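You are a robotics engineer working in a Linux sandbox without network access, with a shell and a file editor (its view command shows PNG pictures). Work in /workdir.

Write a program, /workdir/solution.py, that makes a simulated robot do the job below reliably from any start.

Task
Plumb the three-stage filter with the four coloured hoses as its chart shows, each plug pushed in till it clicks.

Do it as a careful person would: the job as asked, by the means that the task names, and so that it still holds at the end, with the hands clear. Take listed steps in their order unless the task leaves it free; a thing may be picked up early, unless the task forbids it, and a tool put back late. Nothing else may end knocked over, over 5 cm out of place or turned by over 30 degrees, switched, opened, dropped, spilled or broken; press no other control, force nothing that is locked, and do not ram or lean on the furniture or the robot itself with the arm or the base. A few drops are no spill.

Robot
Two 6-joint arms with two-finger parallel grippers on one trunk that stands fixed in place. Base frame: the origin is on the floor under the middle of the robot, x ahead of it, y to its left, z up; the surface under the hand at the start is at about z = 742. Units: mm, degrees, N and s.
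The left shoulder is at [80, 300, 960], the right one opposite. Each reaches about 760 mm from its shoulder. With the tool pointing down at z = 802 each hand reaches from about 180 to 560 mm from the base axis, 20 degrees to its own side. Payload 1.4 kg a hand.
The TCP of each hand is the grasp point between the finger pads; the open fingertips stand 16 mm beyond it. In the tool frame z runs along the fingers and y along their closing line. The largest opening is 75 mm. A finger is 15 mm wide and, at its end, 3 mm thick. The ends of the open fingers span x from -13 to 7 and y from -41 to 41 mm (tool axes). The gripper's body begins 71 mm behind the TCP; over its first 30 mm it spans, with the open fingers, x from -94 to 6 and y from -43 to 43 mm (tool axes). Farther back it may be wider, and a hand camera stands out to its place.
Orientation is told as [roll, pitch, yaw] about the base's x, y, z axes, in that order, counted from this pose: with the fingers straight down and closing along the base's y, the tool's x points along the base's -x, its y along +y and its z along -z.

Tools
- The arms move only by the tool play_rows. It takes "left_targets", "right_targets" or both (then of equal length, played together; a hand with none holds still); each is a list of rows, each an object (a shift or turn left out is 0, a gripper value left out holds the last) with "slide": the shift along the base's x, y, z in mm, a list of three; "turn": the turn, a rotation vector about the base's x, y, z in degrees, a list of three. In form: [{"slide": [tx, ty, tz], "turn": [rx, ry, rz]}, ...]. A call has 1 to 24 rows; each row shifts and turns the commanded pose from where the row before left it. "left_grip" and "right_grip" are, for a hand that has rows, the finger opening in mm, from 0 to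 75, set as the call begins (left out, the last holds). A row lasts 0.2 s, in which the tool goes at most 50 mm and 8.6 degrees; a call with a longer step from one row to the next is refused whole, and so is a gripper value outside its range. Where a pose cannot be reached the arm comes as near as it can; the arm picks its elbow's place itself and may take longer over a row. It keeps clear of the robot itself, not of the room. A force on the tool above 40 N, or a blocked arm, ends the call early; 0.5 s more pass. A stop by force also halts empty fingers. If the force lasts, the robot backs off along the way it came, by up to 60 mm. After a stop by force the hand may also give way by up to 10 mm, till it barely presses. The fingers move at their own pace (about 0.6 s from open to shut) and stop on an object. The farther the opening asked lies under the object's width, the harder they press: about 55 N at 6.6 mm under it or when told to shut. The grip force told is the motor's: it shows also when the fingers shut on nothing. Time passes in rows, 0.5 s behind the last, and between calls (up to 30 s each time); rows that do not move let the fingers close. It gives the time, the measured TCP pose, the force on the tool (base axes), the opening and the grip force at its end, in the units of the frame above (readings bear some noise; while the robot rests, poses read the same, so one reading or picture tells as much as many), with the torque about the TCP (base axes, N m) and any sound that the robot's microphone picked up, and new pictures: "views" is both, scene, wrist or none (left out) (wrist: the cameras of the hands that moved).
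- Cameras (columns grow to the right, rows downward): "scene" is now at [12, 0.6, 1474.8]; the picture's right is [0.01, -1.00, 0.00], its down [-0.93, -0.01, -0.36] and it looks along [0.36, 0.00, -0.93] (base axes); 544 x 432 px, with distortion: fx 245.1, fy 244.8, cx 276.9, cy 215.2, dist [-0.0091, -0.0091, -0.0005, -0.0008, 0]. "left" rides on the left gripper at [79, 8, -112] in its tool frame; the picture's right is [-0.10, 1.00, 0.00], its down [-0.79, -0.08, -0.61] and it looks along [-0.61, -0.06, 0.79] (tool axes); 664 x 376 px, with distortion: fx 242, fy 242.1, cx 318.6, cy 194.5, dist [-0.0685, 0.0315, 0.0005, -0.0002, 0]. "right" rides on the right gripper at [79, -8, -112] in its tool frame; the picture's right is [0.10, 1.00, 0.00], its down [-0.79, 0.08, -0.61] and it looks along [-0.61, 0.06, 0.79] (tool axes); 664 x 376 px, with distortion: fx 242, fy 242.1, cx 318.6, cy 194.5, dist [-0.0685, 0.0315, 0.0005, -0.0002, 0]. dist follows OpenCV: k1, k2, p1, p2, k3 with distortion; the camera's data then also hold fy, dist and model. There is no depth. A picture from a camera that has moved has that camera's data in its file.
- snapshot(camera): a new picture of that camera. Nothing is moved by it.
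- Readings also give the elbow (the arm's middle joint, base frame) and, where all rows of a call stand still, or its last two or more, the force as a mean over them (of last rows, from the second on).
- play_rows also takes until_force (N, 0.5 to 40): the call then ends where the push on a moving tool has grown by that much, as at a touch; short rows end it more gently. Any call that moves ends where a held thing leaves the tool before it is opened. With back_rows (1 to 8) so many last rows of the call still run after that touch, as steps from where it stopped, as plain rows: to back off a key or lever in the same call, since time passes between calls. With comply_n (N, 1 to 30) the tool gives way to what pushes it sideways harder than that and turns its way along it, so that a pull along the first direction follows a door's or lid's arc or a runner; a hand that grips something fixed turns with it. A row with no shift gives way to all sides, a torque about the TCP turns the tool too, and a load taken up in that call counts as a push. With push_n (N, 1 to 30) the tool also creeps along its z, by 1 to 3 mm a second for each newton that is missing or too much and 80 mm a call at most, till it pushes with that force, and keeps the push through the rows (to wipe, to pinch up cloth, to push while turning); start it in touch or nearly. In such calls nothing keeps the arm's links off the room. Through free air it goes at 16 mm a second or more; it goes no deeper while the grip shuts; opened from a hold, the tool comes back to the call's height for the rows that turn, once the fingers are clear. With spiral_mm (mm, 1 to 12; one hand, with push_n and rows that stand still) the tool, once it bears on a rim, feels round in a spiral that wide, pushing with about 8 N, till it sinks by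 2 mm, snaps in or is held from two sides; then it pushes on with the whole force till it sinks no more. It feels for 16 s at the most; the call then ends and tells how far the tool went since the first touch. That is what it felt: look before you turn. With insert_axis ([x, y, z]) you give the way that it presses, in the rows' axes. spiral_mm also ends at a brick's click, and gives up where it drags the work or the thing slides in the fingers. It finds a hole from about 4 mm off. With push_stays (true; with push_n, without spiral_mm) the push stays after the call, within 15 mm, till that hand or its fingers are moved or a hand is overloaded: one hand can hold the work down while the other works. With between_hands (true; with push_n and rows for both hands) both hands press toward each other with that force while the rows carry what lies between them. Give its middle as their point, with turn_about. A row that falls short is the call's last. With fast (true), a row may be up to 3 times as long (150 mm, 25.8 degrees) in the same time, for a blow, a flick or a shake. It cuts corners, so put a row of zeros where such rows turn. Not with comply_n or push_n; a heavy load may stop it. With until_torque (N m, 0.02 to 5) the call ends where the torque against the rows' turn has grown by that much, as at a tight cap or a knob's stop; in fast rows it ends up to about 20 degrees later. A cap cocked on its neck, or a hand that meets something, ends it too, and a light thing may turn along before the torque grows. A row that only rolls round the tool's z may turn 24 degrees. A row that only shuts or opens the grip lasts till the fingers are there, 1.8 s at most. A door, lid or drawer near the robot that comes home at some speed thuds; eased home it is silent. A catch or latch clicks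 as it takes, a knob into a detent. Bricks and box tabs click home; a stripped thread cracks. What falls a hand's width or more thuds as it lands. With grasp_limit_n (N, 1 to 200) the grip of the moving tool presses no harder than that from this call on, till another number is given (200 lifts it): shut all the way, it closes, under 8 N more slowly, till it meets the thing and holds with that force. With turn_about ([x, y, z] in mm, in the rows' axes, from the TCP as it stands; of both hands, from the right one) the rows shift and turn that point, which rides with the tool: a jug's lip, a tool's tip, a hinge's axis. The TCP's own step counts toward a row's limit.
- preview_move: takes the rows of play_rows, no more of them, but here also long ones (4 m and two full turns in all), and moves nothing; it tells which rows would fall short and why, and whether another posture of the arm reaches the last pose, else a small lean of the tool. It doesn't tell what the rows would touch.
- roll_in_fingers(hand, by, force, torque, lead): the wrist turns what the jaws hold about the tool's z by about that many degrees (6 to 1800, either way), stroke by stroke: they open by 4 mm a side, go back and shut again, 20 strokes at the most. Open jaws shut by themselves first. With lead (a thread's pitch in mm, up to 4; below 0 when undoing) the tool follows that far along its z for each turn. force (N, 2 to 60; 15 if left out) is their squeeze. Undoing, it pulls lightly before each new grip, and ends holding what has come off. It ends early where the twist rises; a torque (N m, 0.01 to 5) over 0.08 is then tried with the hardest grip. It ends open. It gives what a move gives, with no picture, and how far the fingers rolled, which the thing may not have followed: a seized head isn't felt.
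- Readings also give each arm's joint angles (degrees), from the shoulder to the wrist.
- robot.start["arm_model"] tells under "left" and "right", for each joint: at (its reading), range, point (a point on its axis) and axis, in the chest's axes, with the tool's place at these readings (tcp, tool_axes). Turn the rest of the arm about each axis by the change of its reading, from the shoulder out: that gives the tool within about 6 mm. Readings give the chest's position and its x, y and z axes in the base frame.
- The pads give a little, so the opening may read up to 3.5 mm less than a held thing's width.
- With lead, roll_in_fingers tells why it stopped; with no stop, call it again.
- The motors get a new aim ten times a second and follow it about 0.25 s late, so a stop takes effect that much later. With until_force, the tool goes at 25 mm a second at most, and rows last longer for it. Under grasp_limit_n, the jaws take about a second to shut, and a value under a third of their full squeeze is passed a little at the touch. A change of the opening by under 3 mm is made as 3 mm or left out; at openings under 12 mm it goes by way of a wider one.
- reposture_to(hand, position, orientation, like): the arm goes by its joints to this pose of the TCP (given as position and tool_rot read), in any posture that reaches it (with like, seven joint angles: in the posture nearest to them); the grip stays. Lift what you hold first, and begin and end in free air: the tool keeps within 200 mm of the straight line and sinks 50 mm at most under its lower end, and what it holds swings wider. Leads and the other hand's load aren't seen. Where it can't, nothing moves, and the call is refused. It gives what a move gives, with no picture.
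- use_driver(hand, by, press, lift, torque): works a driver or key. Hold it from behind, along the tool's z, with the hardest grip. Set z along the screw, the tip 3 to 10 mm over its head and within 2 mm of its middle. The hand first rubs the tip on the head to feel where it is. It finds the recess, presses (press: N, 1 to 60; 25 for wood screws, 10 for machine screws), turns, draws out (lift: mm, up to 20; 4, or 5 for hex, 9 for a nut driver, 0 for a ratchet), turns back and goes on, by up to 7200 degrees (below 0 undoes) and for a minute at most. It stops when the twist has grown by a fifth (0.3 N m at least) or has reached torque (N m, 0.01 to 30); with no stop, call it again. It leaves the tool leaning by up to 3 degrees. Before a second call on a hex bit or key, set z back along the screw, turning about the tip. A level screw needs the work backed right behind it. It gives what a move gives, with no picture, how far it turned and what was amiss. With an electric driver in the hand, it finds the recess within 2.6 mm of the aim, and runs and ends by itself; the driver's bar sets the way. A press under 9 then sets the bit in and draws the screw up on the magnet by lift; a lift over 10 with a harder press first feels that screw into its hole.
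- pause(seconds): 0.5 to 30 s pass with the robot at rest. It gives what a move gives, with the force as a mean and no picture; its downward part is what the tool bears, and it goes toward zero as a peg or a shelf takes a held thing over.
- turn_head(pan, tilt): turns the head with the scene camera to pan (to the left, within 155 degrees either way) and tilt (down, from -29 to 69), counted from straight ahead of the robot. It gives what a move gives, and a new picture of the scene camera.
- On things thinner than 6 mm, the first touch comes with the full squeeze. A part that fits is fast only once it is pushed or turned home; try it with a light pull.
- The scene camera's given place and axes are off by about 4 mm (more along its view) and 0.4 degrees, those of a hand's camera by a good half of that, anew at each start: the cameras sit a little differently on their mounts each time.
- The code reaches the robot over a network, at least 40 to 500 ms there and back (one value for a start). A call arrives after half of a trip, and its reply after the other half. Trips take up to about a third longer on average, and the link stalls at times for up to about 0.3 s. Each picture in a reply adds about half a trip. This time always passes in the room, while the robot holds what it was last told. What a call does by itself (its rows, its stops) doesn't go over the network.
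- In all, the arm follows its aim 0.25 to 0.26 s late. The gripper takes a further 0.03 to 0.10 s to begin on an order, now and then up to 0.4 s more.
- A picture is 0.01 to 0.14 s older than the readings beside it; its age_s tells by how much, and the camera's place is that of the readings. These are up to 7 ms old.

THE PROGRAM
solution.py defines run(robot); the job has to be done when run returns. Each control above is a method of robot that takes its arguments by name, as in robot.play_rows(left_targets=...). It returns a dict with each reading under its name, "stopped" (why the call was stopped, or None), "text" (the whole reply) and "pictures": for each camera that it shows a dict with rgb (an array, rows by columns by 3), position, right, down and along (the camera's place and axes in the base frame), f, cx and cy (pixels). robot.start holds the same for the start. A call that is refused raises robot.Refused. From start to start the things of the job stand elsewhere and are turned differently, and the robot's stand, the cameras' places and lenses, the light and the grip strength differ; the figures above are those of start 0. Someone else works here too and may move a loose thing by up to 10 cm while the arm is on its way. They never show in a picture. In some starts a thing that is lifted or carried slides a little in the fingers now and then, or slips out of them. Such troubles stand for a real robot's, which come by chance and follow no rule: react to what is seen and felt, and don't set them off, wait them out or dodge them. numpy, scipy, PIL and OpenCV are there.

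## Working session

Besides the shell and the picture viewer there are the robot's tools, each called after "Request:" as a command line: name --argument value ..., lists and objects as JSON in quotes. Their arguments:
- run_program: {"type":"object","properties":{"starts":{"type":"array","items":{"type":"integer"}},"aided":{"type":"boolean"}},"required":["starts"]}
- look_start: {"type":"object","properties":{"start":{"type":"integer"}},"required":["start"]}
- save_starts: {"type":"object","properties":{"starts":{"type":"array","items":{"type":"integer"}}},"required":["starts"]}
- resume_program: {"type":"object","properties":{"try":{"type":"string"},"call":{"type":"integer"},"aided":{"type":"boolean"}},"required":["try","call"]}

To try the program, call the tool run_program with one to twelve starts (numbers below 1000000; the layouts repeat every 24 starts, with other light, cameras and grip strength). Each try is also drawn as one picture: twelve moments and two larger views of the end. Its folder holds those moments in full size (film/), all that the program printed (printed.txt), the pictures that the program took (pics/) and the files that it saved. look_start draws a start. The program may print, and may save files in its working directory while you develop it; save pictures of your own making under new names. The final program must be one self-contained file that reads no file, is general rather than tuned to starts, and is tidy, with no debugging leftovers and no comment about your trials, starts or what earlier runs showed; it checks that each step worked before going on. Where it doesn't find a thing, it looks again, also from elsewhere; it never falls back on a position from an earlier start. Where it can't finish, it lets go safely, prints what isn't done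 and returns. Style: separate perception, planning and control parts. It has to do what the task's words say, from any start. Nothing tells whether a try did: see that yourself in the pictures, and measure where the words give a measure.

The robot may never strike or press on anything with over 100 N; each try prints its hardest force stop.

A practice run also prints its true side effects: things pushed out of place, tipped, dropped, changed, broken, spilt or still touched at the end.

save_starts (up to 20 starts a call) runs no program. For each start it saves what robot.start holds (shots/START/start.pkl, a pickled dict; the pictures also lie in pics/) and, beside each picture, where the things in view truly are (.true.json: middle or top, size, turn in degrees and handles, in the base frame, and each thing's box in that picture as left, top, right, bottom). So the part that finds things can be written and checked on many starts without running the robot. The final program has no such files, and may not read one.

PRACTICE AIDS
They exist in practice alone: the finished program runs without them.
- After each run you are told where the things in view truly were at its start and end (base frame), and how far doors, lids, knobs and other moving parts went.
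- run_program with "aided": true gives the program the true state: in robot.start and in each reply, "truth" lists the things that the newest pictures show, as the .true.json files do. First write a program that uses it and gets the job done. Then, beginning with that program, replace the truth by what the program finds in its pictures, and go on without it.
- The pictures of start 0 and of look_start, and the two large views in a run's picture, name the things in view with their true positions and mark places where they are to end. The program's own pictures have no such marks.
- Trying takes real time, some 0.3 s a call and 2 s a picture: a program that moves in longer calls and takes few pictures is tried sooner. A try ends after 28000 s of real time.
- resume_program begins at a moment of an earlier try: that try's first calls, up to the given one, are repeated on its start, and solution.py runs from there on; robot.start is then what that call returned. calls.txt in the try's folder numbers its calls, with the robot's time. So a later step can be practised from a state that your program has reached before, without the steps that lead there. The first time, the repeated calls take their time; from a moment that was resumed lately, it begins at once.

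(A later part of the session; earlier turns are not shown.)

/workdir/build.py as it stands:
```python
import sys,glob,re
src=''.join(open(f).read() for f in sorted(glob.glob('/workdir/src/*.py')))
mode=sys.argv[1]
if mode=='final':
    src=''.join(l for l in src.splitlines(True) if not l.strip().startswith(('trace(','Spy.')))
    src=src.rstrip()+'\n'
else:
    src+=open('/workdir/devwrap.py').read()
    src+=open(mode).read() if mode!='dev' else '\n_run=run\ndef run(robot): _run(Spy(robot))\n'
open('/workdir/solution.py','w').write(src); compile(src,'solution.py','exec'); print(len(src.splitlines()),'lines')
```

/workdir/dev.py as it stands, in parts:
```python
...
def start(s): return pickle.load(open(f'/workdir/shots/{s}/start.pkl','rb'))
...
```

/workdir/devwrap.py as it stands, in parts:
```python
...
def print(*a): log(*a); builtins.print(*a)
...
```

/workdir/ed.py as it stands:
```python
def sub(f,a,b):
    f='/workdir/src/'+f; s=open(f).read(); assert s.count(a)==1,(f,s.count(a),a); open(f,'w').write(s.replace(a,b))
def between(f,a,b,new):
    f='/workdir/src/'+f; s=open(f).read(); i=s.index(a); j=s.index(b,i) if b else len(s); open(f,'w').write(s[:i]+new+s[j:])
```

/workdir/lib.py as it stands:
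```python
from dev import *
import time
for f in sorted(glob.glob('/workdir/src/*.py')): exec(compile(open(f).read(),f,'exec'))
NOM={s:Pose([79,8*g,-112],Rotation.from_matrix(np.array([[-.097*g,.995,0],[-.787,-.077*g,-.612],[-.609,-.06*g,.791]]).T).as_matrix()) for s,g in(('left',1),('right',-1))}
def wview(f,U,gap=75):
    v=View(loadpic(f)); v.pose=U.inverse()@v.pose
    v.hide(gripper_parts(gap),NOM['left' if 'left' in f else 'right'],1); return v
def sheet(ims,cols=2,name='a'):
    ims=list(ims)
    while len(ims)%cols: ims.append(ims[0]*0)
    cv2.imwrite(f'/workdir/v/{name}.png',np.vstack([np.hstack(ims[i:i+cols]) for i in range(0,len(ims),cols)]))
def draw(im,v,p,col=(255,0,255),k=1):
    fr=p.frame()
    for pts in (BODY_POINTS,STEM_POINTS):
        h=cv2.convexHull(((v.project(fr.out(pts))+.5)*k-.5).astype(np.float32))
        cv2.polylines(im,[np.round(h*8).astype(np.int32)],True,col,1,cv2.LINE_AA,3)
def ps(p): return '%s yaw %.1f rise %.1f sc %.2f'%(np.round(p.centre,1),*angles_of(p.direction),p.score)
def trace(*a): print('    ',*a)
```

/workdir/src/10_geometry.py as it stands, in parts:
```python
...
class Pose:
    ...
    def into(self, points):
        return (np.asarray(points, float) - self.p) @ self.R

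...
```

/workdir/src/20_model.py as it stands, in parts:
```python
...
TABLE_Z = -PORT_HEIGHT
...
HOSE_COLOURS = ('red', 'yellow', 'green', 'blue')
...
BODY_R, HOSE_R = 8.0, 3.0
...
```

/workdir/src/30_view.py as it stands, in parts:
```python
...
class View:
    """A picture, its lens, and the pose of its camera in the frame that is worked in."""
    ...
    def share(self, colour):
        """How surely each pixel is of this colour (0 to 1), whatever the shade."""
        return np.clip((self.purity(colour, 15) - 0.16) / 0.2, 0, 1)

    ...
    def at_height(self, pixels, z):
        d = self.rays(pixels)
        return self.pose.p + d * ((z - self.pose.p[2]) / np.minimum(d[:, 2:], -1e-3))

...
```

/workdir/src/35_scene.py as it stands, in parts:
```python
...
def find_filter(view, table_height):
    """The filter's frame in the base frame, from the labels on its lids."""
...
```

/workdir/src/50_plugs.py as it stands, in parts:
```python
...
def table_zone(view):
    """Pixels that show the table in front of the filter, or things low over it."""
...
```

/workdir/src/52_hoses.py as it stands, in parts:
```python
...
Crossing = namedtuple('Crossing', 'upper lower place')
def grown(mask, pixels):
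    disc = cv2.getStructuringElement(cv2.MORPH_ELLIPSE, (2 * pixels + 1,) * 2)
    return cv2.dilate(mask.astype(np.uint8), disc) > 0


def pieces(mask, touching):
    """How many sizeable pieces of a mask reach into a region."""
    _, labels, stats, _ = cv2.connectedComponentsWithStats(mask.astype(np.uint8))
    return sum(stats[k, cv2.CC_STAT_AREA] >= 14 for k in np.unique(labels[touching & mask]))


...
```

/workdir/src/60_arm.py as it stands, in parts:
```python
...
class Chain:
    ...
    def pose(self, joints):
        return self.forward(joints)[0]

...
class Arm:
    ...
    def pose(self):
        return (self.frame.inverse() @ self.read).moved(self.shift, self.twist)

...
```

```bash
cd /workdir && cat t22.py; cat dev.py | head -30; cat src/35_scene.py
```

```text
from lib import *
import pickle
for s in (0,8,9,11,12,19,6,3):
    st=pickle.load(open(f'shots/{s}/start.pkl','rb'))
    v=View(st['pictures']['scene']); U=find_filter(v,742)
    fs=sorted(f for f in glob.glob(f'runs/015_start{s}/pics/*.png') if 'scene' not in f and '000_' not in f)
    for f in fs:
        v=wview(f,U); t=time.time()
        print(s,round(v.pose.p[1]),[(c.upper[0]+'/'+c.lower[0],*np.round(c.place[:2]).astype(int).tolist()) for c in find_crossings(v,HOSE_COLOURS)],round(time.time()-t,2))
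import pickle, json, glob, cv2, numpy as np
from scipy.spatial.transform import Rotation as Rot
np.set_printoptions(precision=2, suppress=True, linewidth=160)
def start(s): return pickle.load(open(f'/workdir/shots/{s}/start.pkl','rb'))
def loadpic(path):
    p=json.load(open(path.replace('.png','.json')))
    p={k:(np.array(v) if isinstance(v,list) else v) for k,v in p.items()}
    p['rgb']=cv2.imread(path)[:,:,::-1].copy()
    return p
def K(p): return np.array([[p['f'],0,p['cx']],[0,p['fy'],p['cy']],[0,0,1.]])
def Rc(p): return np.array([p['right'],p['down'],p['along']]).T
def ray(p,uv):
    n=cv2.undistortPoints(np.array(uv,float).reshape(-1,1,2),K(p),np.array(p['dist'])).reshape(-1,2)
    d=np.c_[n,np.ones(len(n))]@Rc(p).T
    return d/np.linalg.norm(d,axis=1)[:,None]
def onz(p,uv,z):
    d=ray(p,uv); return p['position']+d*((z-p['position'][2])/d[:,2])[:,None]
def proj(p,X):
    Xc=(np.array(X,float).reshape(-1,3)-p['position'])@Rc(p)
    return cv2.projectPoints(Xc,np.zeros(3),np.zeros(3),K(p),np.array(p['dist']))[0].reshape(-1,2)
# ---------------------------------------------------------------- perception: the filter and its chart from above


def patches(view, colour):
    """Middle and area of each solid patch of a colour, with lettering on it filled in."""
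    solid = cv2.morphologyEx((view.share(colour) > 0.35).astype(np.uint8), cv2.MORPH_CLOSE, np.ones((3, 3), np.uint8))
    count, labels, stats, _ = cv2.connectedComponentsWithStats(solid)
    found = []
    for k in range(1, count):
        if 40 < stats[k, cv2.CC_STAT_AREA] < 700:
            middle, sides, _ = cv2.minAreaRect(np.argwhere(labels == k)[:, ::-1].astype(np.float32))
            found.append((np.array(middle), max(sides)))
    return found


def label_rows(view):
    """Rows of the three stages' colours, evenly spaced: the filter's lids and the chart's headings."""
    rows = []
    for trio in itertools.product(*[patches(view, colour) for _, colour, _ in STAGES]):
        middles = np.array([middle for middle, _ in trio])
        pitch = np.linalg.norm(middles[2] - middles[0]) / 2
        bend = np.linalg.norm(middles[0] + middles[2] - 2 * middles[1])
        if bend < 0.25 * pitch and all(0.45 * pitch < length < 1.05 * pitch for _, length in trio):
            rows.append(middles)
    return sorted(rows, key=lambda middles: -middles[1, 1])


def find_filter(view, table_height):
    """The filter's frame in the base frame, from the labels on its lids."""
    for middles in label_rows(view):
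        left, middle, right = view.at_height(middles, table_height + PORT_HEIGHT + HEAD_TOP)
        frame = Pose((left + middle + right) / 3, turn(Z * (angles_of(left - right)[0] - 90)))
        if abs(np.linalg.norm(left - right) / (2 * STAGES[0][2]) - 1) < 0.08 and frame.p[0] < FILTER_REACH:
            return Pose(frame.out((-LID_LABEL_X, 0, -HEAD_TOP)), frame.R)
    return None


def read_chart(view):
    """For each hose colour its two ports, from the coloured dots under the chart's headings."""
    shares = np.dstack([cv2.GaussianBlur(view.share(colour), (0, 0), 0.8) for colour in HOSE_COLOURS])
    across = -np.array(PORT_Y, float)[:, None] / STAGES[0][2]
    best, chart = 0.5, None
    for left, middle, right in label_rows(view):
        along, bend = (right - left) / 2, (left + right) / 2 - middle
        down = along[::-1] * (-1, 1)
        for drop, shear, scale in itertools.product(np.arange(0.5, 1.0, 0.04), np.arange(-0.3, 0.31, 0.04),
                                                    (0.92, 0.96, 1.0, 1.04)):
            dots = middle + (scale * across + shear) * along + 0.5 * across ** 2 * bend + drop * down
            seen = shares[tuple(np.clip(np.round(dots).astype(int), 0, (view.width - 1, view.height - 1)).T[::-1])]
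            colours, surest = seen.argmax(axis=1), seen.max(axis=1)
            sureness = (surest.mean() + surest.min()) / 2
            if sureness > best and (np.bincount(colours, minlength=len(HOSE_COLOURS)) == 2).all():
                best = sureness
                chart = {c: tuple(np.flatnonzero(colours == k).tolist()) for k, c in enumerate(HOSE_COLOURS)}
    return chart


def table_map(view, image, x_range, y_range, step=3.0):
    """An image's values over a patch of the table, with the patch's points."""
    x, y = np.meshgrid(np.arange(*x_range, step), np.arange(*y_range, step), indexing='ij')
    points = np.dstack([x, y, np.full(x.shape, TABLE_Z + HOSE_R)])
    return sample(image, view.project(points)), points


def plug_places(view, colour):
    """Where (x, y) the plugs of a colour lie on the table: the two thickest spots of that colour."""
    patch = (-330, -5), (-HOSE_FIELD, HOSE_FIELD)
    strength, points = table_map(view, view.strength(colour), *patch)
    blobs = cv2.GaussianBlur(strength, (0, 0), 1.7) - cv2.GaussianBlur(strength, (0, 0), 6)
    peaks = (blobs >= cv2.dilate(blobs, np.ones((9, 9), np.uint8))) & (blobs > 6)
    peaks &= table_map(view, view.share(colour), *patch)[0] > 0.35
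    found = sorted(zip(blobs[peaks], points[peaks][:, :2].tolist()), reverse=True)[:2]
    return [np.array(place) for height, place in found if height > 0.65 * found[0][0]]


def clutter(view, y):
    """How much there is to be seen on the table round this place beside the filter."""
    grey, _ = table_map(view, cv2.GaussianBlur(view.white, (0, 0), 0.8), (-230, -30), (y - 70, y + 110)
                        if y > 0 else (y - 110, y + 70))
    return float(np.mean(np.abs(grey[2:] - grey[:-2]) > 0.15 * np.median(grey)))
```

```bash
cd /workdir && cat > t29.py <<'E'
from lib import *
import pickle,re
def views():
    for s in (0,8,9,11,12,19,6,3):
        st=pickle.load(open(f'shots/{s}/start.pkl','rb'))
        U=find_filter(View(st['pictures']['scene']),742)
        for run in ('015','016'):
            for f in sorted(f for f in glob.glob(f'runs/{run}_start{s}/pics/*.png') if 'scene' not in f and '000_' not in f):
                v=wview(f,U)
                if run=='015' or (v.pose.p[0]>-300 and v.pose.R[0,2]<0.62 and v.pose.p[2]>130 and abs(v.pose.R[1,2])<0.15): yield f,v
for f,v in views():
    print(f[5:].replace('pics/','').replace('.png',''),[(c.upper[0]+'/'+c.lower[0],*np.round(c.place[:2]).astype(int).tolist()) for c in find_crossings(v,HOSE_COLOURS)])
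E
python t29.py > /tmp/old.txt
python - <<'E'
from ed import *
between('52_hoses.py','def pieces(',None,'''def pieces(mask, touching):
    """The pixels of each sizeable piece of a mask that reaches into a region."""
    _, labels = cv2.connectedComponents(mask.astype(np.uint8))
    found = [np.argwhere(labels == k) for k in np.unique(labels[touching & mask])]
    return [piece for piece in found if len(piece) >= 14]


def in_line(one, other):
    """Whether two pieces of hose go on from each other, rather than lie side by side."""
    both = np.vstack([one, other])
    along = np.linalg.eigh(np.cov(both.T))[1][:, 1]
    first, second = sorted((one @ along, other @ along), key=np.mean)
    return first.max() - second.min() < 6


def find_crossings(view, colours):
    """Where two hoses cross, the lower one is seen in two pieces and the upper one whole."""
    zone = table_zone(view)
    masks = {colour: (view.share(colour) > 0.5) & zone for colour in colours}
    found = []
    for pair in itertools.combinations(colours, 2):
        meeting = grown(masks[pair[0]], 3) & grown(masks[pair[1]], 3)
        count, labels, _, middles = cv2.connectedComponentsWithStats(grown(meeting, 4).astype(np.uint8))
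        for k in range(1, count):
            spot = labels == k
            seen = {colour: pieces(masks[colour] & grown(spot, 9), spot) for colour in pair}
            cuts = {colour: sum(in_line(*two) for two in itertools.combinations(seen[colour], 2)) for colour in pair}
            upper, lower = sorted(pair, key=cuts.get)
            if seen[upper] and cuts[upper] < cuts[lower] and not (grown(spot, 5) & view.hidden).any():
                found.append(Crossing(upper, lower, view.at_height(middles[k], TABLE_Z + 2 * HOSE_R)[0]))
    return found
''')
E
python t29.py > /tmp/new.txt; wc -l /tmp/old.txt; diff /tmp/old.txt /tmp/new.txt; echo; cat /tmp/new.txt | grep 016
```

```text
58 /tmp/old.txt
17,22c17,22
< 016_start8/071_right [('b/r', -155, -3), ('r/b', -168, 85)]
< 016_start8/074_right [('b/r', -166, 2), ('r/b', -183, 88)]
< 016_start8/101_right [('b/r', -155, -3), ('r/b', -168, 84)]
< 016_start8/103_right [('b/r', -167, 1), ('r/b', -183, 87)]
< 016_start8/130_right [('b/r', -156, -5), ('r/b', -166, 80)]
< 016_start8/132_right [('b/r', -167, 0), ('r/b', -181, 83)]
---
> 016_start8/071_right [('r/b', -168, 85)]
> 016_start8/074_right [('r/b', -183, 88)]
> 016_start8/101_right [('r/b', -168, 84)]
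> 016_start8/103_right [('r/b', -183, 87)]
> 016_start8/130_right [('r/b', -166, 80)]
> 016_start8/132_right [('r/b', -181, 83)]

016_start0/006_left [('b/y', -216, 141), ('y/b', -168, 131)]
016_start0/008_left []
016_start0/036_left [('b/y', -212, 139)]
016_start0/039_left [('b/y', -223, 123)]
016_start8/007_right [('r/b', -196, 93), ('b/r', -150, 60)]
016_start8/010_right [('r/b', -212, 96), ('b/r', -161, 61)]
016_start8/041_right [('r/b', -168, 86)]
016_start8/044_right [('r/b', -184, 90), ('b/r', -123, -32)]
016_start8/071_right [('r/b', -168, 85)]
016_start8/074_right [('r/b', -183, 88)]
016_start8/101_right [('r/b', -168, 84)]
016_start8/103_right [('r/b', -183, 87)]
016_start8/130_right [('r/b', -166, 80)]
016_start8/132_right [('r/b', -181, 83)]
016_start9/007_left [('b/y', -272, 128), ('b/y', -268, 67), ('y/b', -219, 111)]
016_start9/010_left [('b/y', -266, 55), ('y/b', -224, 100)]
016_start9/039_left [('b/y', -261, 117)]
016_start9/042_left [('b/y', -260, 109)]
016_start11/007_left [('b/y', -225, 92), ('y/b', -163, 106)]
016_start11/010_left [('b/y', -218, 90), ('y/b', -160, 102)]
016_start11/042_left [('b/y', -205, 86)]
016_start11/045_left [('b/y', -198, 82)]
016_start12/007_left [('g/r', -210, -60), ('g/r', -162, -105)]
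016_start12/010_left [('g/r', -195, -59), ('g/r', -147, -109)]
016_start19/007_right [('y/b', -204, 159)]
016_start19/009_right [('y/b', -214, 157)]
```

```bash
cd /workdir && cat > t30.py <<'E'
exec(open('t29.py').read().split('for f,v in views')[0])
def in_line(one, other):
    both = np.vstack([one, other])
    across,along = np.linalg.eigh(np.cov(both.T))[1].T
    first, second = sorted((one @ along, other @ along), key=np.mean)
    out.append((round(first.max() - second.min()), round(np.ptp(both@across)), round(np.std(both@across),1)))
    return first.max() - second.min() < 6
for f,v in views():
    out=[]; c=find_crossings(v,HOSE_COLOURS)
    if out: print(f[5:].replace('pics/','').replace('.png',''),len(c),out)
E
python t30.py | sed 's/np.float64//g'
```

```text
(no output)
```

```bash
cd /workdir && sed -i "s/.split('for f,v in views')\[0\])/.split('\\\\nfor f,v in views')[0])/" t30.py && head -2 t30.py && python - <<'E'
s=open('/workdir/t30.py').read()
s=s.replace("def in_line(one, other):","import lib\ndef in_line(one, other):").replace("for f,v in views():\n    out","lib.in_line=in_line\nfor f,v in views():\n    out")
open('/workdir/t30.py','w').write(s)
E
python t30.py | sed 's/np.float64//g'
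```

```text
exec(open('t29.py').read().split('\nfor f,v in views')[0])
def in_line(one, other):
015_start0/005_left 2 [(-7, 18, (3.9)), (-10, 8, (2.0))]
015_start0/007_left 2 [(-8, 20, (4.1)), (-10, 8, (2.0))]
015_start0/011_right 0 [(4, 34, (9.2)), (-14, 19, (4.1))]
015_start0/014_right 0 [(2, 35, (8.9)), (-11, 20, (4.3))]
016_start0/006_left 2 [(-7, 20, (4.3)), (-9, 9, (1.8))]
016_start0/008_left 0 [(0, 33, (8.8)), (-10, 21, (4.5))]
016_start0/036_left 1 [(-6, 19, (4.1))]
016_start0/039_left 1 [(-6, 24, (5.5))]
015_start8/006_left 1 [(-12, 20, (4.9)), (-7, 8, (1.9))]
015_start8/009_left 2 [(-10, 22, (5.2)), (-7, 8, (1.9))]
015_start8/013_right 2 [(-10, 27, (6.8)), (-8, 6, (1.6))]
015_start8/015_right 2 [(-11, 22, (5.5)), (-8, 7, (1.8))]
016_start8/007_right 2 [(-10, 24, (5.7)), (-9, 6, (1.6))]
016_start8/010_right 2 [(-10, 20, (4.8)), (-7, 8, (2.0))]
016_start8/041_right 1 [(17, 38, (8.4)), (-10, 9, (2.1))]
016_start8/044_right 2 [(-9, 9, (1.9)), (-12, 37, (8.2))]
016_start8/071_right 1 [(30, 38, (9.3)), (-9, 9, (2.1))]
016_start8/074_right 1 [(27, 42, (10.6)), (-8, 8, (2.0))]
016_start8/101_right 1 [(31, 36, (8.9)), (-9, 9, (2.1))]
016_start8/103_right 1 [(27, 41, (10.3)), (-9, 9, (2.0))]
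016_start8/130_right 1 [(29, 38, (9.3)), (-8, 8, (2.0))]
016_start8/132_right 1 [(26, 41, (10.4)), (-8, 9, (2.0))]
015_start9/006_left 3 [(-9, 22, (4.6)), (-36, 26, (4.9)), (-9, 11, (2.6)), (-8, 19, (4.0)), (-8, 8, (2.0))]
015_start9/009_left 3 [(-8, 16, (3.2)), (-39, 19, (3.8)), (-9, 10, (2.4)), (-7, 17, (3.4)), (-9, 7, (1.9))]
015_start9/013_right 3 [(-8, 16, (3.2)), (-34, 18, (3.7)), (-9, 10, (2.5)), (-7, 11, (2.7)), (-11, 6, (1.7))]
015_start9/015_right 3 [(-10, 14, (2.8)), (-39, 17, (3.4)), (-11, 10, (2.2)), (-8, 12, (2.8)), (-10, 7, (1.9))]
016_start9/007_left 3 [(-8, 11, (2.4)), (-8, 17, (3.7)), (-8, 7, (1.9))]
016_start9/010_left 2 [(-7, 11, (2.5)), (-10, 7, (1.9))]
016_start9/039_left 1 [(-7, 10, (2.3))]
016_start9/042_left 1 [(-7, 15, (3.6))]
015_start11/006_left 2 [(-6, 28, (6.3)), (-8, 8, (1.9))]
015_start11/009_left 2 [(-8, 29, (6.7)), (-9, 8, (1.9))]
015_start11/013_right 2 [(-10, 34, (8.5)), (-11, 6, (1.6))]
015_start11/015_right 2 [(-7, 32, (7.5)), (-9, 7, (1.7))]
016_start11/007_left 2 [(-7, 27, (6.4)), (-8, 8, (1.8))]
016_start11/010_left 2 [(-9, 32, (7.5)), (-9, 7, (1.8))]
016_start11/042_left 1 [(-4, 49, (14.2))]
016_start11/045_left 1 [(4, 54, (14.8))]
015_start12/006_left 2 [(-10, 10, (2.1)), (-7, 7, (1.7))]
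015_start12/009_left 1 [(-9, 9, (2.1)), (-7, 7, (1.8))]
015_start12/013_right 2 [(-9, 11, (2.2)), (-6, 7, (2.0))]
015_start12/015_right 1 [(-8, 9, (2.1)), (-7, 7, (1.9))]
016_start12/007_left 2 [(-10, 9, (2.1)), (-7, 7, (1.7))]
016_start12/010_left 2 [(-8, 11, (2.2)), (-7, 8, (1.9))]
015_start19/006_left 1 [(-9, 14, (3.2))]
015_start19/009_left 1 [(-8, 17, (3.7))]
015_start19/013_right 1 [(-8, 21, (4.6))]
015_start19/015_right 1 [(-8, 17, (3.9))]
016_start19/007_right 1 [(-8, 19, (4.2))]
016_start19/009_right 1 [(-8, 15, (3.3))]
```

```bash
cd /workdir && grep -n "HOSE_R\b\|BODY_R\b" src/20_model.py src/50_plugs.py | head -4; python - <<'E'
from ed import *
between('52_hoses.py','def find_crossings(',None,'''def cuts_in(mask, spot, plug_radius):
    """How often a hose is seen to be cut in two at a spot. Its two plugs side by side are no cut."""
    thick = cv2.distanceTransform(mask.astype(np.uint8), cv2.DIST_L2, 5) > 0.8 * plug_radius
    return sum(in_line(one, other) and not (thick[tuple(one.T)].any() and thick[tuple(other.T)].any())
               for one, other in itertools.combinations(pieces(mask & grown(spot, 9), spot), 2))


def find_crossings(view, colours):
    """Where two hoses cross, the lower one is seen in two pieces and the upper one whole."""
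    zone = table_zone(view)
    masks = {colour: (view.share(colour) > 0.5) & zone for colour in colours}
    found = []
    for pair in itertools.combinations(colours, 2):
        meeting = grown(masks[pair[0]], 3) & grown(masks[pair[1]], 3)
        count, labels, _, middles = cv2.connectedComponentsWithStats(grown(meeting, 4).astype(np.uint8))
        for k in range(1, count):
            spot, place = labels == k, view.at_height(middles[k], TABLE_Z + 2 * HOSE_R)[0]
            plug_radius = BODY_R * view.focal[0] / view.pose.into(place)[2]
            (few, upper), (more, lower) = sorted((cuts_in(masks[c], spot, plug_radius), c) for c in pair)
            if few < more and pieces(masks[upper] & spot, spot) and not (grown(spot, 5) & view.hidden).any():
                found.append(Crossing(upper, lower, place))
    return found
''')
E
python t29.py > /tmp/new2.txt;  diff /tmp/new.txt /tmp/new2.txt; python build.py dev
```

```text
src/20_model.py:19:BODY_R, HOSE_R = 8.0, 3.0
src/20_model.py:106:NECK_POINTS = rings(((REAR - 14, HOSE_R), (REAR, HOSE_R)))
src/20_model.py:107:HOSE_START_POINTS = rings(((REAR - 25, HOSE_R + 2.5), (REAR, HOSE_R + 1)))
src/50_plugs.py:142:    points = view.at_height(grid.reshape(-1, 2), TABLE_Z + BODY_R)
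16c16
< 016_start8/044_right [('r/b', -184, 90), ('b/r', -123, -32)]
---
> 016_start8/044_right [('r/b', -184, 90)]
1853 lines
```

Request:
run_program --starts '[9,0,8,11,12,19]' --aided true

```text
start 9: the program ran to its end; ended at 604 s after 391 calls; force stops 1, the hardest at 40 N; side effects: none; picture: runs/017_start9/film.png
truly, at the start (base frame, mm): red hose middle [323.0, 6.0, 746.0]; red hose plug middle [422.0, 27.0, 749.0], turned 85.0 degrees; red hose plug middle [416.0, -33.0, 749.0], turned 85.0 degrees; yellow hose middle [229.0, 177.0, 747.0]; yellow hose plug middle [289.0, 255.0, 750.0], turned 127.0 degrees; yellow hose plug middle [304.0, 234.0, 750.0], turned 144.0 degrees; green hose middle [285.0, -75.0, 746.0]; green hose plug middle [385.0, -91.0, 749.0], turned 64.0 degrees; green hose plug middle [358.0, -145.0, 749.0], turned 64.0 degrees; blue hose middle [244.0, 141.0, 749.0]; blue hose plug middle [347.0, 121.0, 749.0], turned 62.0 degrees; blue hose plug middle [303.0, 56.0, 750.0], turned 53.0 degrees; scaled disc middle [365.0, -325.0, 750.0], turned -90.0 degrees; knurled nut middle [425.0, -455.0, 890.0], turned -90.0 degrees; spray guard middle [425.0, -455.0, 872.0], turned -90.0 degrees; black disc middle [425.0, -455.0, 868.0], turned -90.0 degrees
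truly, at the end (base frame, mm): red hose middle [371.0, 218.0, 857.0]; red hose plug middle [466.0, 250.0, 869.0], turned 89.0 degrees; red hose plug middle [466.0, 187.0, 870.0], turned 90.0 degrees; yellow hose middle [370.0, 112.0, 859.0]; yellow hose plug middle [466.0, 143.0, 870.0], turned 90.0 degrees; yellow hose plug middle [466.0, 82.0, 870.0], turned 90.0 degrees; green hose middle [370.0, 8.0, 859.0]; green hose plug middle [466.0, 38.0, 870.0], turned 90.0 degrees; green hose plug middle [466.0, -23.0, 869.0], turned 90.0 degrees; blue hose middle [370.0, -99.0, 859.0]; blue hose plug middle [466.0, -67.0, 869.0], turned 90.0 degrees; blue hose plug middle [466.0, -130.0, 870.0], turned 90.0 degrees; knurled nut middle [425.0, -455.0, 890.0], turned -90.0 degrees; spray guard middle [425.0, -455.0, 872.0], turned -90.0 degrees; black disc middle [425.0, -455.0, 868.0], turned -90.0 degrees; scrap tray middle [335.0, -600.0, 756.0], turned -90.0 degrees

start 0: the program ran to its end; ended at 574 s after 390 calls; force stops 1, the hardest at 40 N; side effects: none; picture: runs/017_start0/film.png
truly, at the start (base frame, mm): red hose middle [234.0, 62.0, 746.0]; red hose plug middle [328.0, 98.0, 749.0], turned 94.0 degrees; red hose plug middle [332.0, 38.0, 749.0], turned 94.0 degrees; yellow hose middle [274.0, 296.0, 748.0]; yellow hose plug middle [365.0, 332.0, 749.0], turned 95.0 degrees; yellow hose plug middle [370.0, 301.0, 750.0], turned 110.0 degrees; green hose middle [276.0, -59.0, 746.0]; green hose plug middle [372.0, -89.0, 749.0], turned 55.0 degrees; green hose plug middle [338.0, -138.0, 749.0], turned 55.0 degrees; blue hose middle [253.0, 236.0, 748.0]; blue hose plug middle [351.0, 223.0, 750.0], turned 65.0 degrees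; blue hose plug middle [334.0, 176.0, 749.0], turned 70.0 degrees; knurled nut middle [375.0, -405.0, 890.0], turned -90.0 degrees; spray guard middle [375.0, -405.0, 872.0], turned -90.0 degrees; black disc middle [375.0, -405.0, 868.0], turned -90.0 degrees; scaled disc middle [315.0, -275.0, 750.0], turned -90.0 degrees
truly, at the end (base frame, mm): red hose middle [321.0, 267.0, 859.0]; red hose plug middle [416.0, 300.0, 870.0], turned 90.0 degrees; red hose plug middle [416.0, 237.0, 869.0], turned 90.0 degrees; yellow hose middle [320.0, 162.0, 861.0]; yellow hose plug middle [416.0, 193.0, 870.0], turned 91.0 degrees; yellow hose plug middle [416.0, 132.0, 870.0], turned 90.0 degrees; green hose middle [320.0, 58.0, 859.0]; green hose plug middle [416.0, 88.0, 870.0], turned 90.0 degrees; green hose plug middle [416.0, 27.0, 869.0], turned 90.0 degrees; blue hose middle [321.0, -49.0, 855.0]; blue hose plug middle [416.0, -17.0, 869.0], turned 91.0 degrees; blue hose plug middle [416.0, -80.0, 869.0], turned 90.0 degrees; knurled nut middle [375.0, -405.0, 890.0], turned -90.0 degrees; spray guard middle [375.0, -405.0, 872.0], turned -90.0 degrees; black disc middle [375.0, -405.0, 868.0], turned -90.0 degrees; scrap tray middle [285.0, -550.0, 756.0], turned -90.0 degrees

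start 8: the program ran to its end; ended at 884 s after 535 calls; force stops 2, the hardest at 40 N; side effects: none; picture: runs/017_start8/film.png
truly, at the start (base frame, mm): red hose middle [297.0, 32.0, 748.0]; red hose plug middle [374.0, -28.0, 750.0], turned 36.0 degrees; red hose plug middle [347.0, -52.0, 749.0], turned 47.0 degrees; yellow hose middle [268.0, 230.0, 746.0]; yellow hose plug middle [369.0, 224.0, 749.0], turned 69.0 degrees; yellow hose plug middle [348.0, 168.0, 749.0], turned 69.0 degrees; green hose middle [312.0, -160.0, 746.0]; green hose plug middle [410.0, -188.0, 749.0], turned 57.0 degrees; green hose plug middle [377.0, -238.0, 749.0], turned 57.0 degrees; blue hose middle [326.0, 80.0, 748.0]; blue hose plug middle [419.0, 103.0, 749.0], turned 89.0 degrees; blue hose plug middle [422.0, 84.0, 750.0], turned 107.0 degrees; scaled disc middle [365.0, -375.0, 750.0], turned -90.0 degrees; knurled nut middle [425.0, -505.0, 890.0], turned -90.0 degrees; spray guard middle [425.0, -505.0, 872.0], turned -90.0 degrees; black disc middle [425.0, -505.0, 868.0], turned -90.0 degrees
truly, at the end (base frame, mm): red hose middle [371.0, 168.0, 859.0]; red hose plug middle [466.0, 200.0, 870.0], turned 90.0 degrees; red hose plug middle [466.0, 137.0, 869.0], turned 90.0 degrees; yellow hose middle [370.0, 62.0, 861.0]; yellow hose plug middle [466.0, 93.0, 870.0], turned 91.0 degrees; yellow hose plug middle [466.0, 32.0, 870.0], turned 90.0 degrees; green hose middle [370.0, -44.0, 859.0]; green hose plug middle [466.0, -12.0, 870.0], turned 91.0 degrees; green hose plug middle [466.0, -73.0, 870.0], turned 90.0 degrees; blue hose middle [370.0, -149.0, 860.0]; blue hose plug middle [466.0, -117.0, 870.0], turned 90.0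 degrees; blue hose plug middle [466.0, -180.0, 869.0], turned 90.0 degrees; knurled nut middle [425.0, -505.0, 890.0], turned -90.0 degrees; spray guard middle [425.0, -505.0, 872.0], turned -90.0 degrees; black disc middle [425.0, -505.0, 868.0], turned -90.0 degrees; scaled disc middle [365.0, -375.0, 750.0], turned -90.0 degrees
Trying again: a finger came down on something.
Trying again: a finger came down on something.
Trying again: a finger came down on something.
Trying again: a finger came down on something.
Trying again: a finger came down on something.

start 11: the program ran to its end; ended at 792 s after 397 calls; force stops 0; side effects: none; picture: runs/017_start11/film.png
truly, at the start (base frame, mm): red hose middle [292.0, 1.0, 746.0]; red hose plug middle [393.0, -6.0, 749.0], turned 69.0 degrees; red hose plug middle [371.0, -62.0, 749.0], turned 69.0 degrees; yellow hose middle [294.0, 151.0, 748.0]; yellow hose plug middle [366.0, 218.0, 749.0], turned 118.0 degrees; yellow hose plug middle [377.0, 197.0, 750.0], turned 136.0 degrees; green hose middle [273.0, -92.0, 746.0]; green hose plug middle [369.0, -123.0, 749.0], turned 55.0 degrees; green hose plug middle [335.0, -172.0, 749.0], turned 55.0 degrees; blue hose middle [305.0, 91.0, 748.0]; blue hose plug middle [406.0, 80.0, 749.0], turned 65.0 degrees; blue hose plug middle [379.0, 23.0, 749.0], turned 65.0 degrees; scaled disc middle [365.0, -375.0, 750.0], turned -90.0 degrees; knurled nut middle [425.0, -505.0, 890.0], turned -90.0 degrees; spray guard middle [425.0, -505.0, 872.0], turned -90.0 degrees; black disc middle [425.0, -505.0, 868.0], turned -90.0 degrees
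truly, at the end (base frame, mm): red hose middle [370.0, 168.0, 858.0]; red hose plug middle [466.0, 200.0, 869.0], turned 89.0 degrees; red hose plug middle [466.0, 137.0, 869.0], turned 90.0 degrees; yellow hose middle [370.0, 62.0, 860.0]; yellow hose plug middle [466.0, 93.0, 870.0], turned 90.0 degrees; yellow hose plug middle [466.0, 32.0, 869.0], turned 90.0 degrees; green hose middle [370.0, -42.0, 859.0]; green hose plug middle [466.0, -12.0, 869.0], turned 90.0 degrees; green hose plug middle [465.0, -73.0, 870.0], turned 90.0 degrees; blue hose middle [371.0, -148.0, 859.0]; blue hose plug middle [466.0, -117.0, 869.0], turned 90.0 degrees; blue hose plug middle [466.0, -180.0, 870.0], turned 90.0 degrees; knurled nut middle [425.0, -505.0, 890.0], turned -90.0 degrees; spray guard middle [425.0, -505.0, 872.0], turned -90.0 degrees; black disc middle [425.0, -505.0, 868.0], turned -90.0 degrees; scrap tray middle [335.0, -650.0, 756.0], turned -90.0 degrees

start 12: the program ran to its end; ended at 763 s after 412 calls; force stops 0; side effects: none; picture: runs/017_start12/film.png
truly, at the start (base frame, mm): red hose middle [326.0, 20.0, 746.0]; red hose plug middle [415.0, 65.0, 749.0], turned 101.0 degrees; red hose plug middle [426.0, 14.0, 749.0], turned 104.0 degrees; yellow hose middle [288.0, 325.0, 746.0]; yellow hose plug middle [387.0, 345.0, 749.0], turned 84.0 degrees; yellow hose plug middle [381.0, 286.0, 749.0], turned 84.0 degrees; green hose middle [285.0, 2.0, 748.0]; green hose plug middle [369.0, -46.0, 750.0], turned 44.0 degrees; green hose plug middle [351.0, -71.0, 749.0], turned 57.0 degrees; blue hose middle [267.0, 191.0, 746.0]; blue hose plug middle [368.0, 202.0, 749.0], turned 79.0 degrees; blue hose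 plug middle [356.0, 143.0, 749.0], turned 79.0 degrees; knurled nut middle [425.0, -405.0, 890.0], turned -90.0 degrees; spray guard middle [425.0, -405.0, 872.0], turned -90.0 degrees; black disc middle [425.0, -405.0, 868.0], turned -90.0 degrees; scaled disc middle [365.0, -275.0, 750.0], turned -90.0 degrees
truly, at the end (base frame, mm): red hose middle [370.0, 268.0, 859.0]; red hose plug middle [465.0, 300.0, 870.0], turned 90.0 degrees; red hose plug middle [466.0, 237.0, 870.0], turned 90.0 degrees; yellow hose middle [370.0, 162.0, 860.0]; yellow hose plug middle [465.0, 193.0, 870.0], turned 90.0 degrees; yellow hose plug middle [466.0, 132.0, 870.0], turned 90.0 degrees; green hose middle [370.0, 58.0, 860.0]; green hose plug middle [466.0, 88.0, 870.0], turned 90.0 degrees; green hose plug middle [466.0, 27.0, 870.0], turned 90.0 degrees; blue hose middle [370.0, -48.0, 860.0]; blue hose plug middle [466.0, -17.0, 870.0], turned 90.0 degrees; blue hose plug middle [466.0, -80.0, 870.0], turned 89.0 degrees; knurled nut middle [425.0, -405.0, 890.0], turned -90.0 degrees; spray guard middle [425.0, -405.0, 872.0], turned -90.0 degrees; black disc middle [425.0, -405.0, 868.0], turned -90.0 degrees; scrap tray middle [335.0, -550.0, 756.0], turned -90.0 degrees

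start 19: the program ran to its end; ended at 680 s after 448 calls; force stops 0; side effects: none; picture: runs/017_start19/film.png
truly, at the start (base frame, mm): red hose middle [316.0, -149.0, 749.0]; red hose plug middle [398.0, -90.0, 749.0], turned -36.0 degrees; red hose plug middle [347.0, -52.0, 751.0], turned -36.0 degrees; yellow hose middle [259.0, 106.0, 748.0]; yellow hose plug middle [364.0, 108.0, 749.0], turned 73.0 degrees; yellow hose plug middle [333.0, 33.0, 750.0], turned 64.0 degrees; green hose middle [319.0, -243.0, 746.0]; green hose plug middle [416.0, -241.0, 749.0], turned 73.0 degrees; green hose plug middle [411.0, -285.0, 749.0], turned 81.0 degrees; blue hose middle [328.0, 44.0, 746.0]; blue hose plug middle [426.0, 65.0, 749.0], turned 83.0 degrees; blue hose plug middle [422.0, 5.0, 749.0], turned 85.0 degrees; scaled disc middle [365.0, -475.0, 750.0], turned -90.0 degrees; short divider middle [615.0, 413.0, 771.0], turned 0.0 degrees; long divider middle [615.0, 447.0, 771.0], turned 0.0 degrees; short divider middle [615.0, 481.0, 771.0], turned 0.0 degrees
truly, at the end (base frame, mm): red hose middle [370.0, 69.0, 865.0]; red hose plug middle [466.0, 37.0, 869.0], turned -90.0 degrees; red hose plug middle [466.0, 100.0, 869.0], turned -91.0 degrees; yellow hose middle [370.0, -39.0, 860.0]; yellow hose plug middle [466.0, -7.0, 870.0], turned 91.0 degrees; yellow hose plug middle [466.0, -68.0, 869.0], turned 90.0 degrees; green hose middle [370.0, -143.0, 859.0]; green hose plug middle [466.0, -112.0, 869.0], turned 90.0 degrees; green hose plug middle [466.0, -173.0, 870.0], turned 91.0 degrees; blue hose middle [371.0, -248.0, 858.0]; blue hose plug middle [466.0, -217.0, 869.0], turned 90.0 degrees; blue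 hose plug middle [466.0, -280.0, 870.0], turned 90.0 degrees; knurled nut middle [425.0, -605.0, 890.0], turned -90.0 degrees; spray guard middle [425.0, -605.0, 872.0], turned -90.0 degrees; black disc middle [425.0, -605.0, 868.0], turned -90.0 degrees; scaled disc middle [365.0, -475.0, 750.0], turned -90.0 degrees
```

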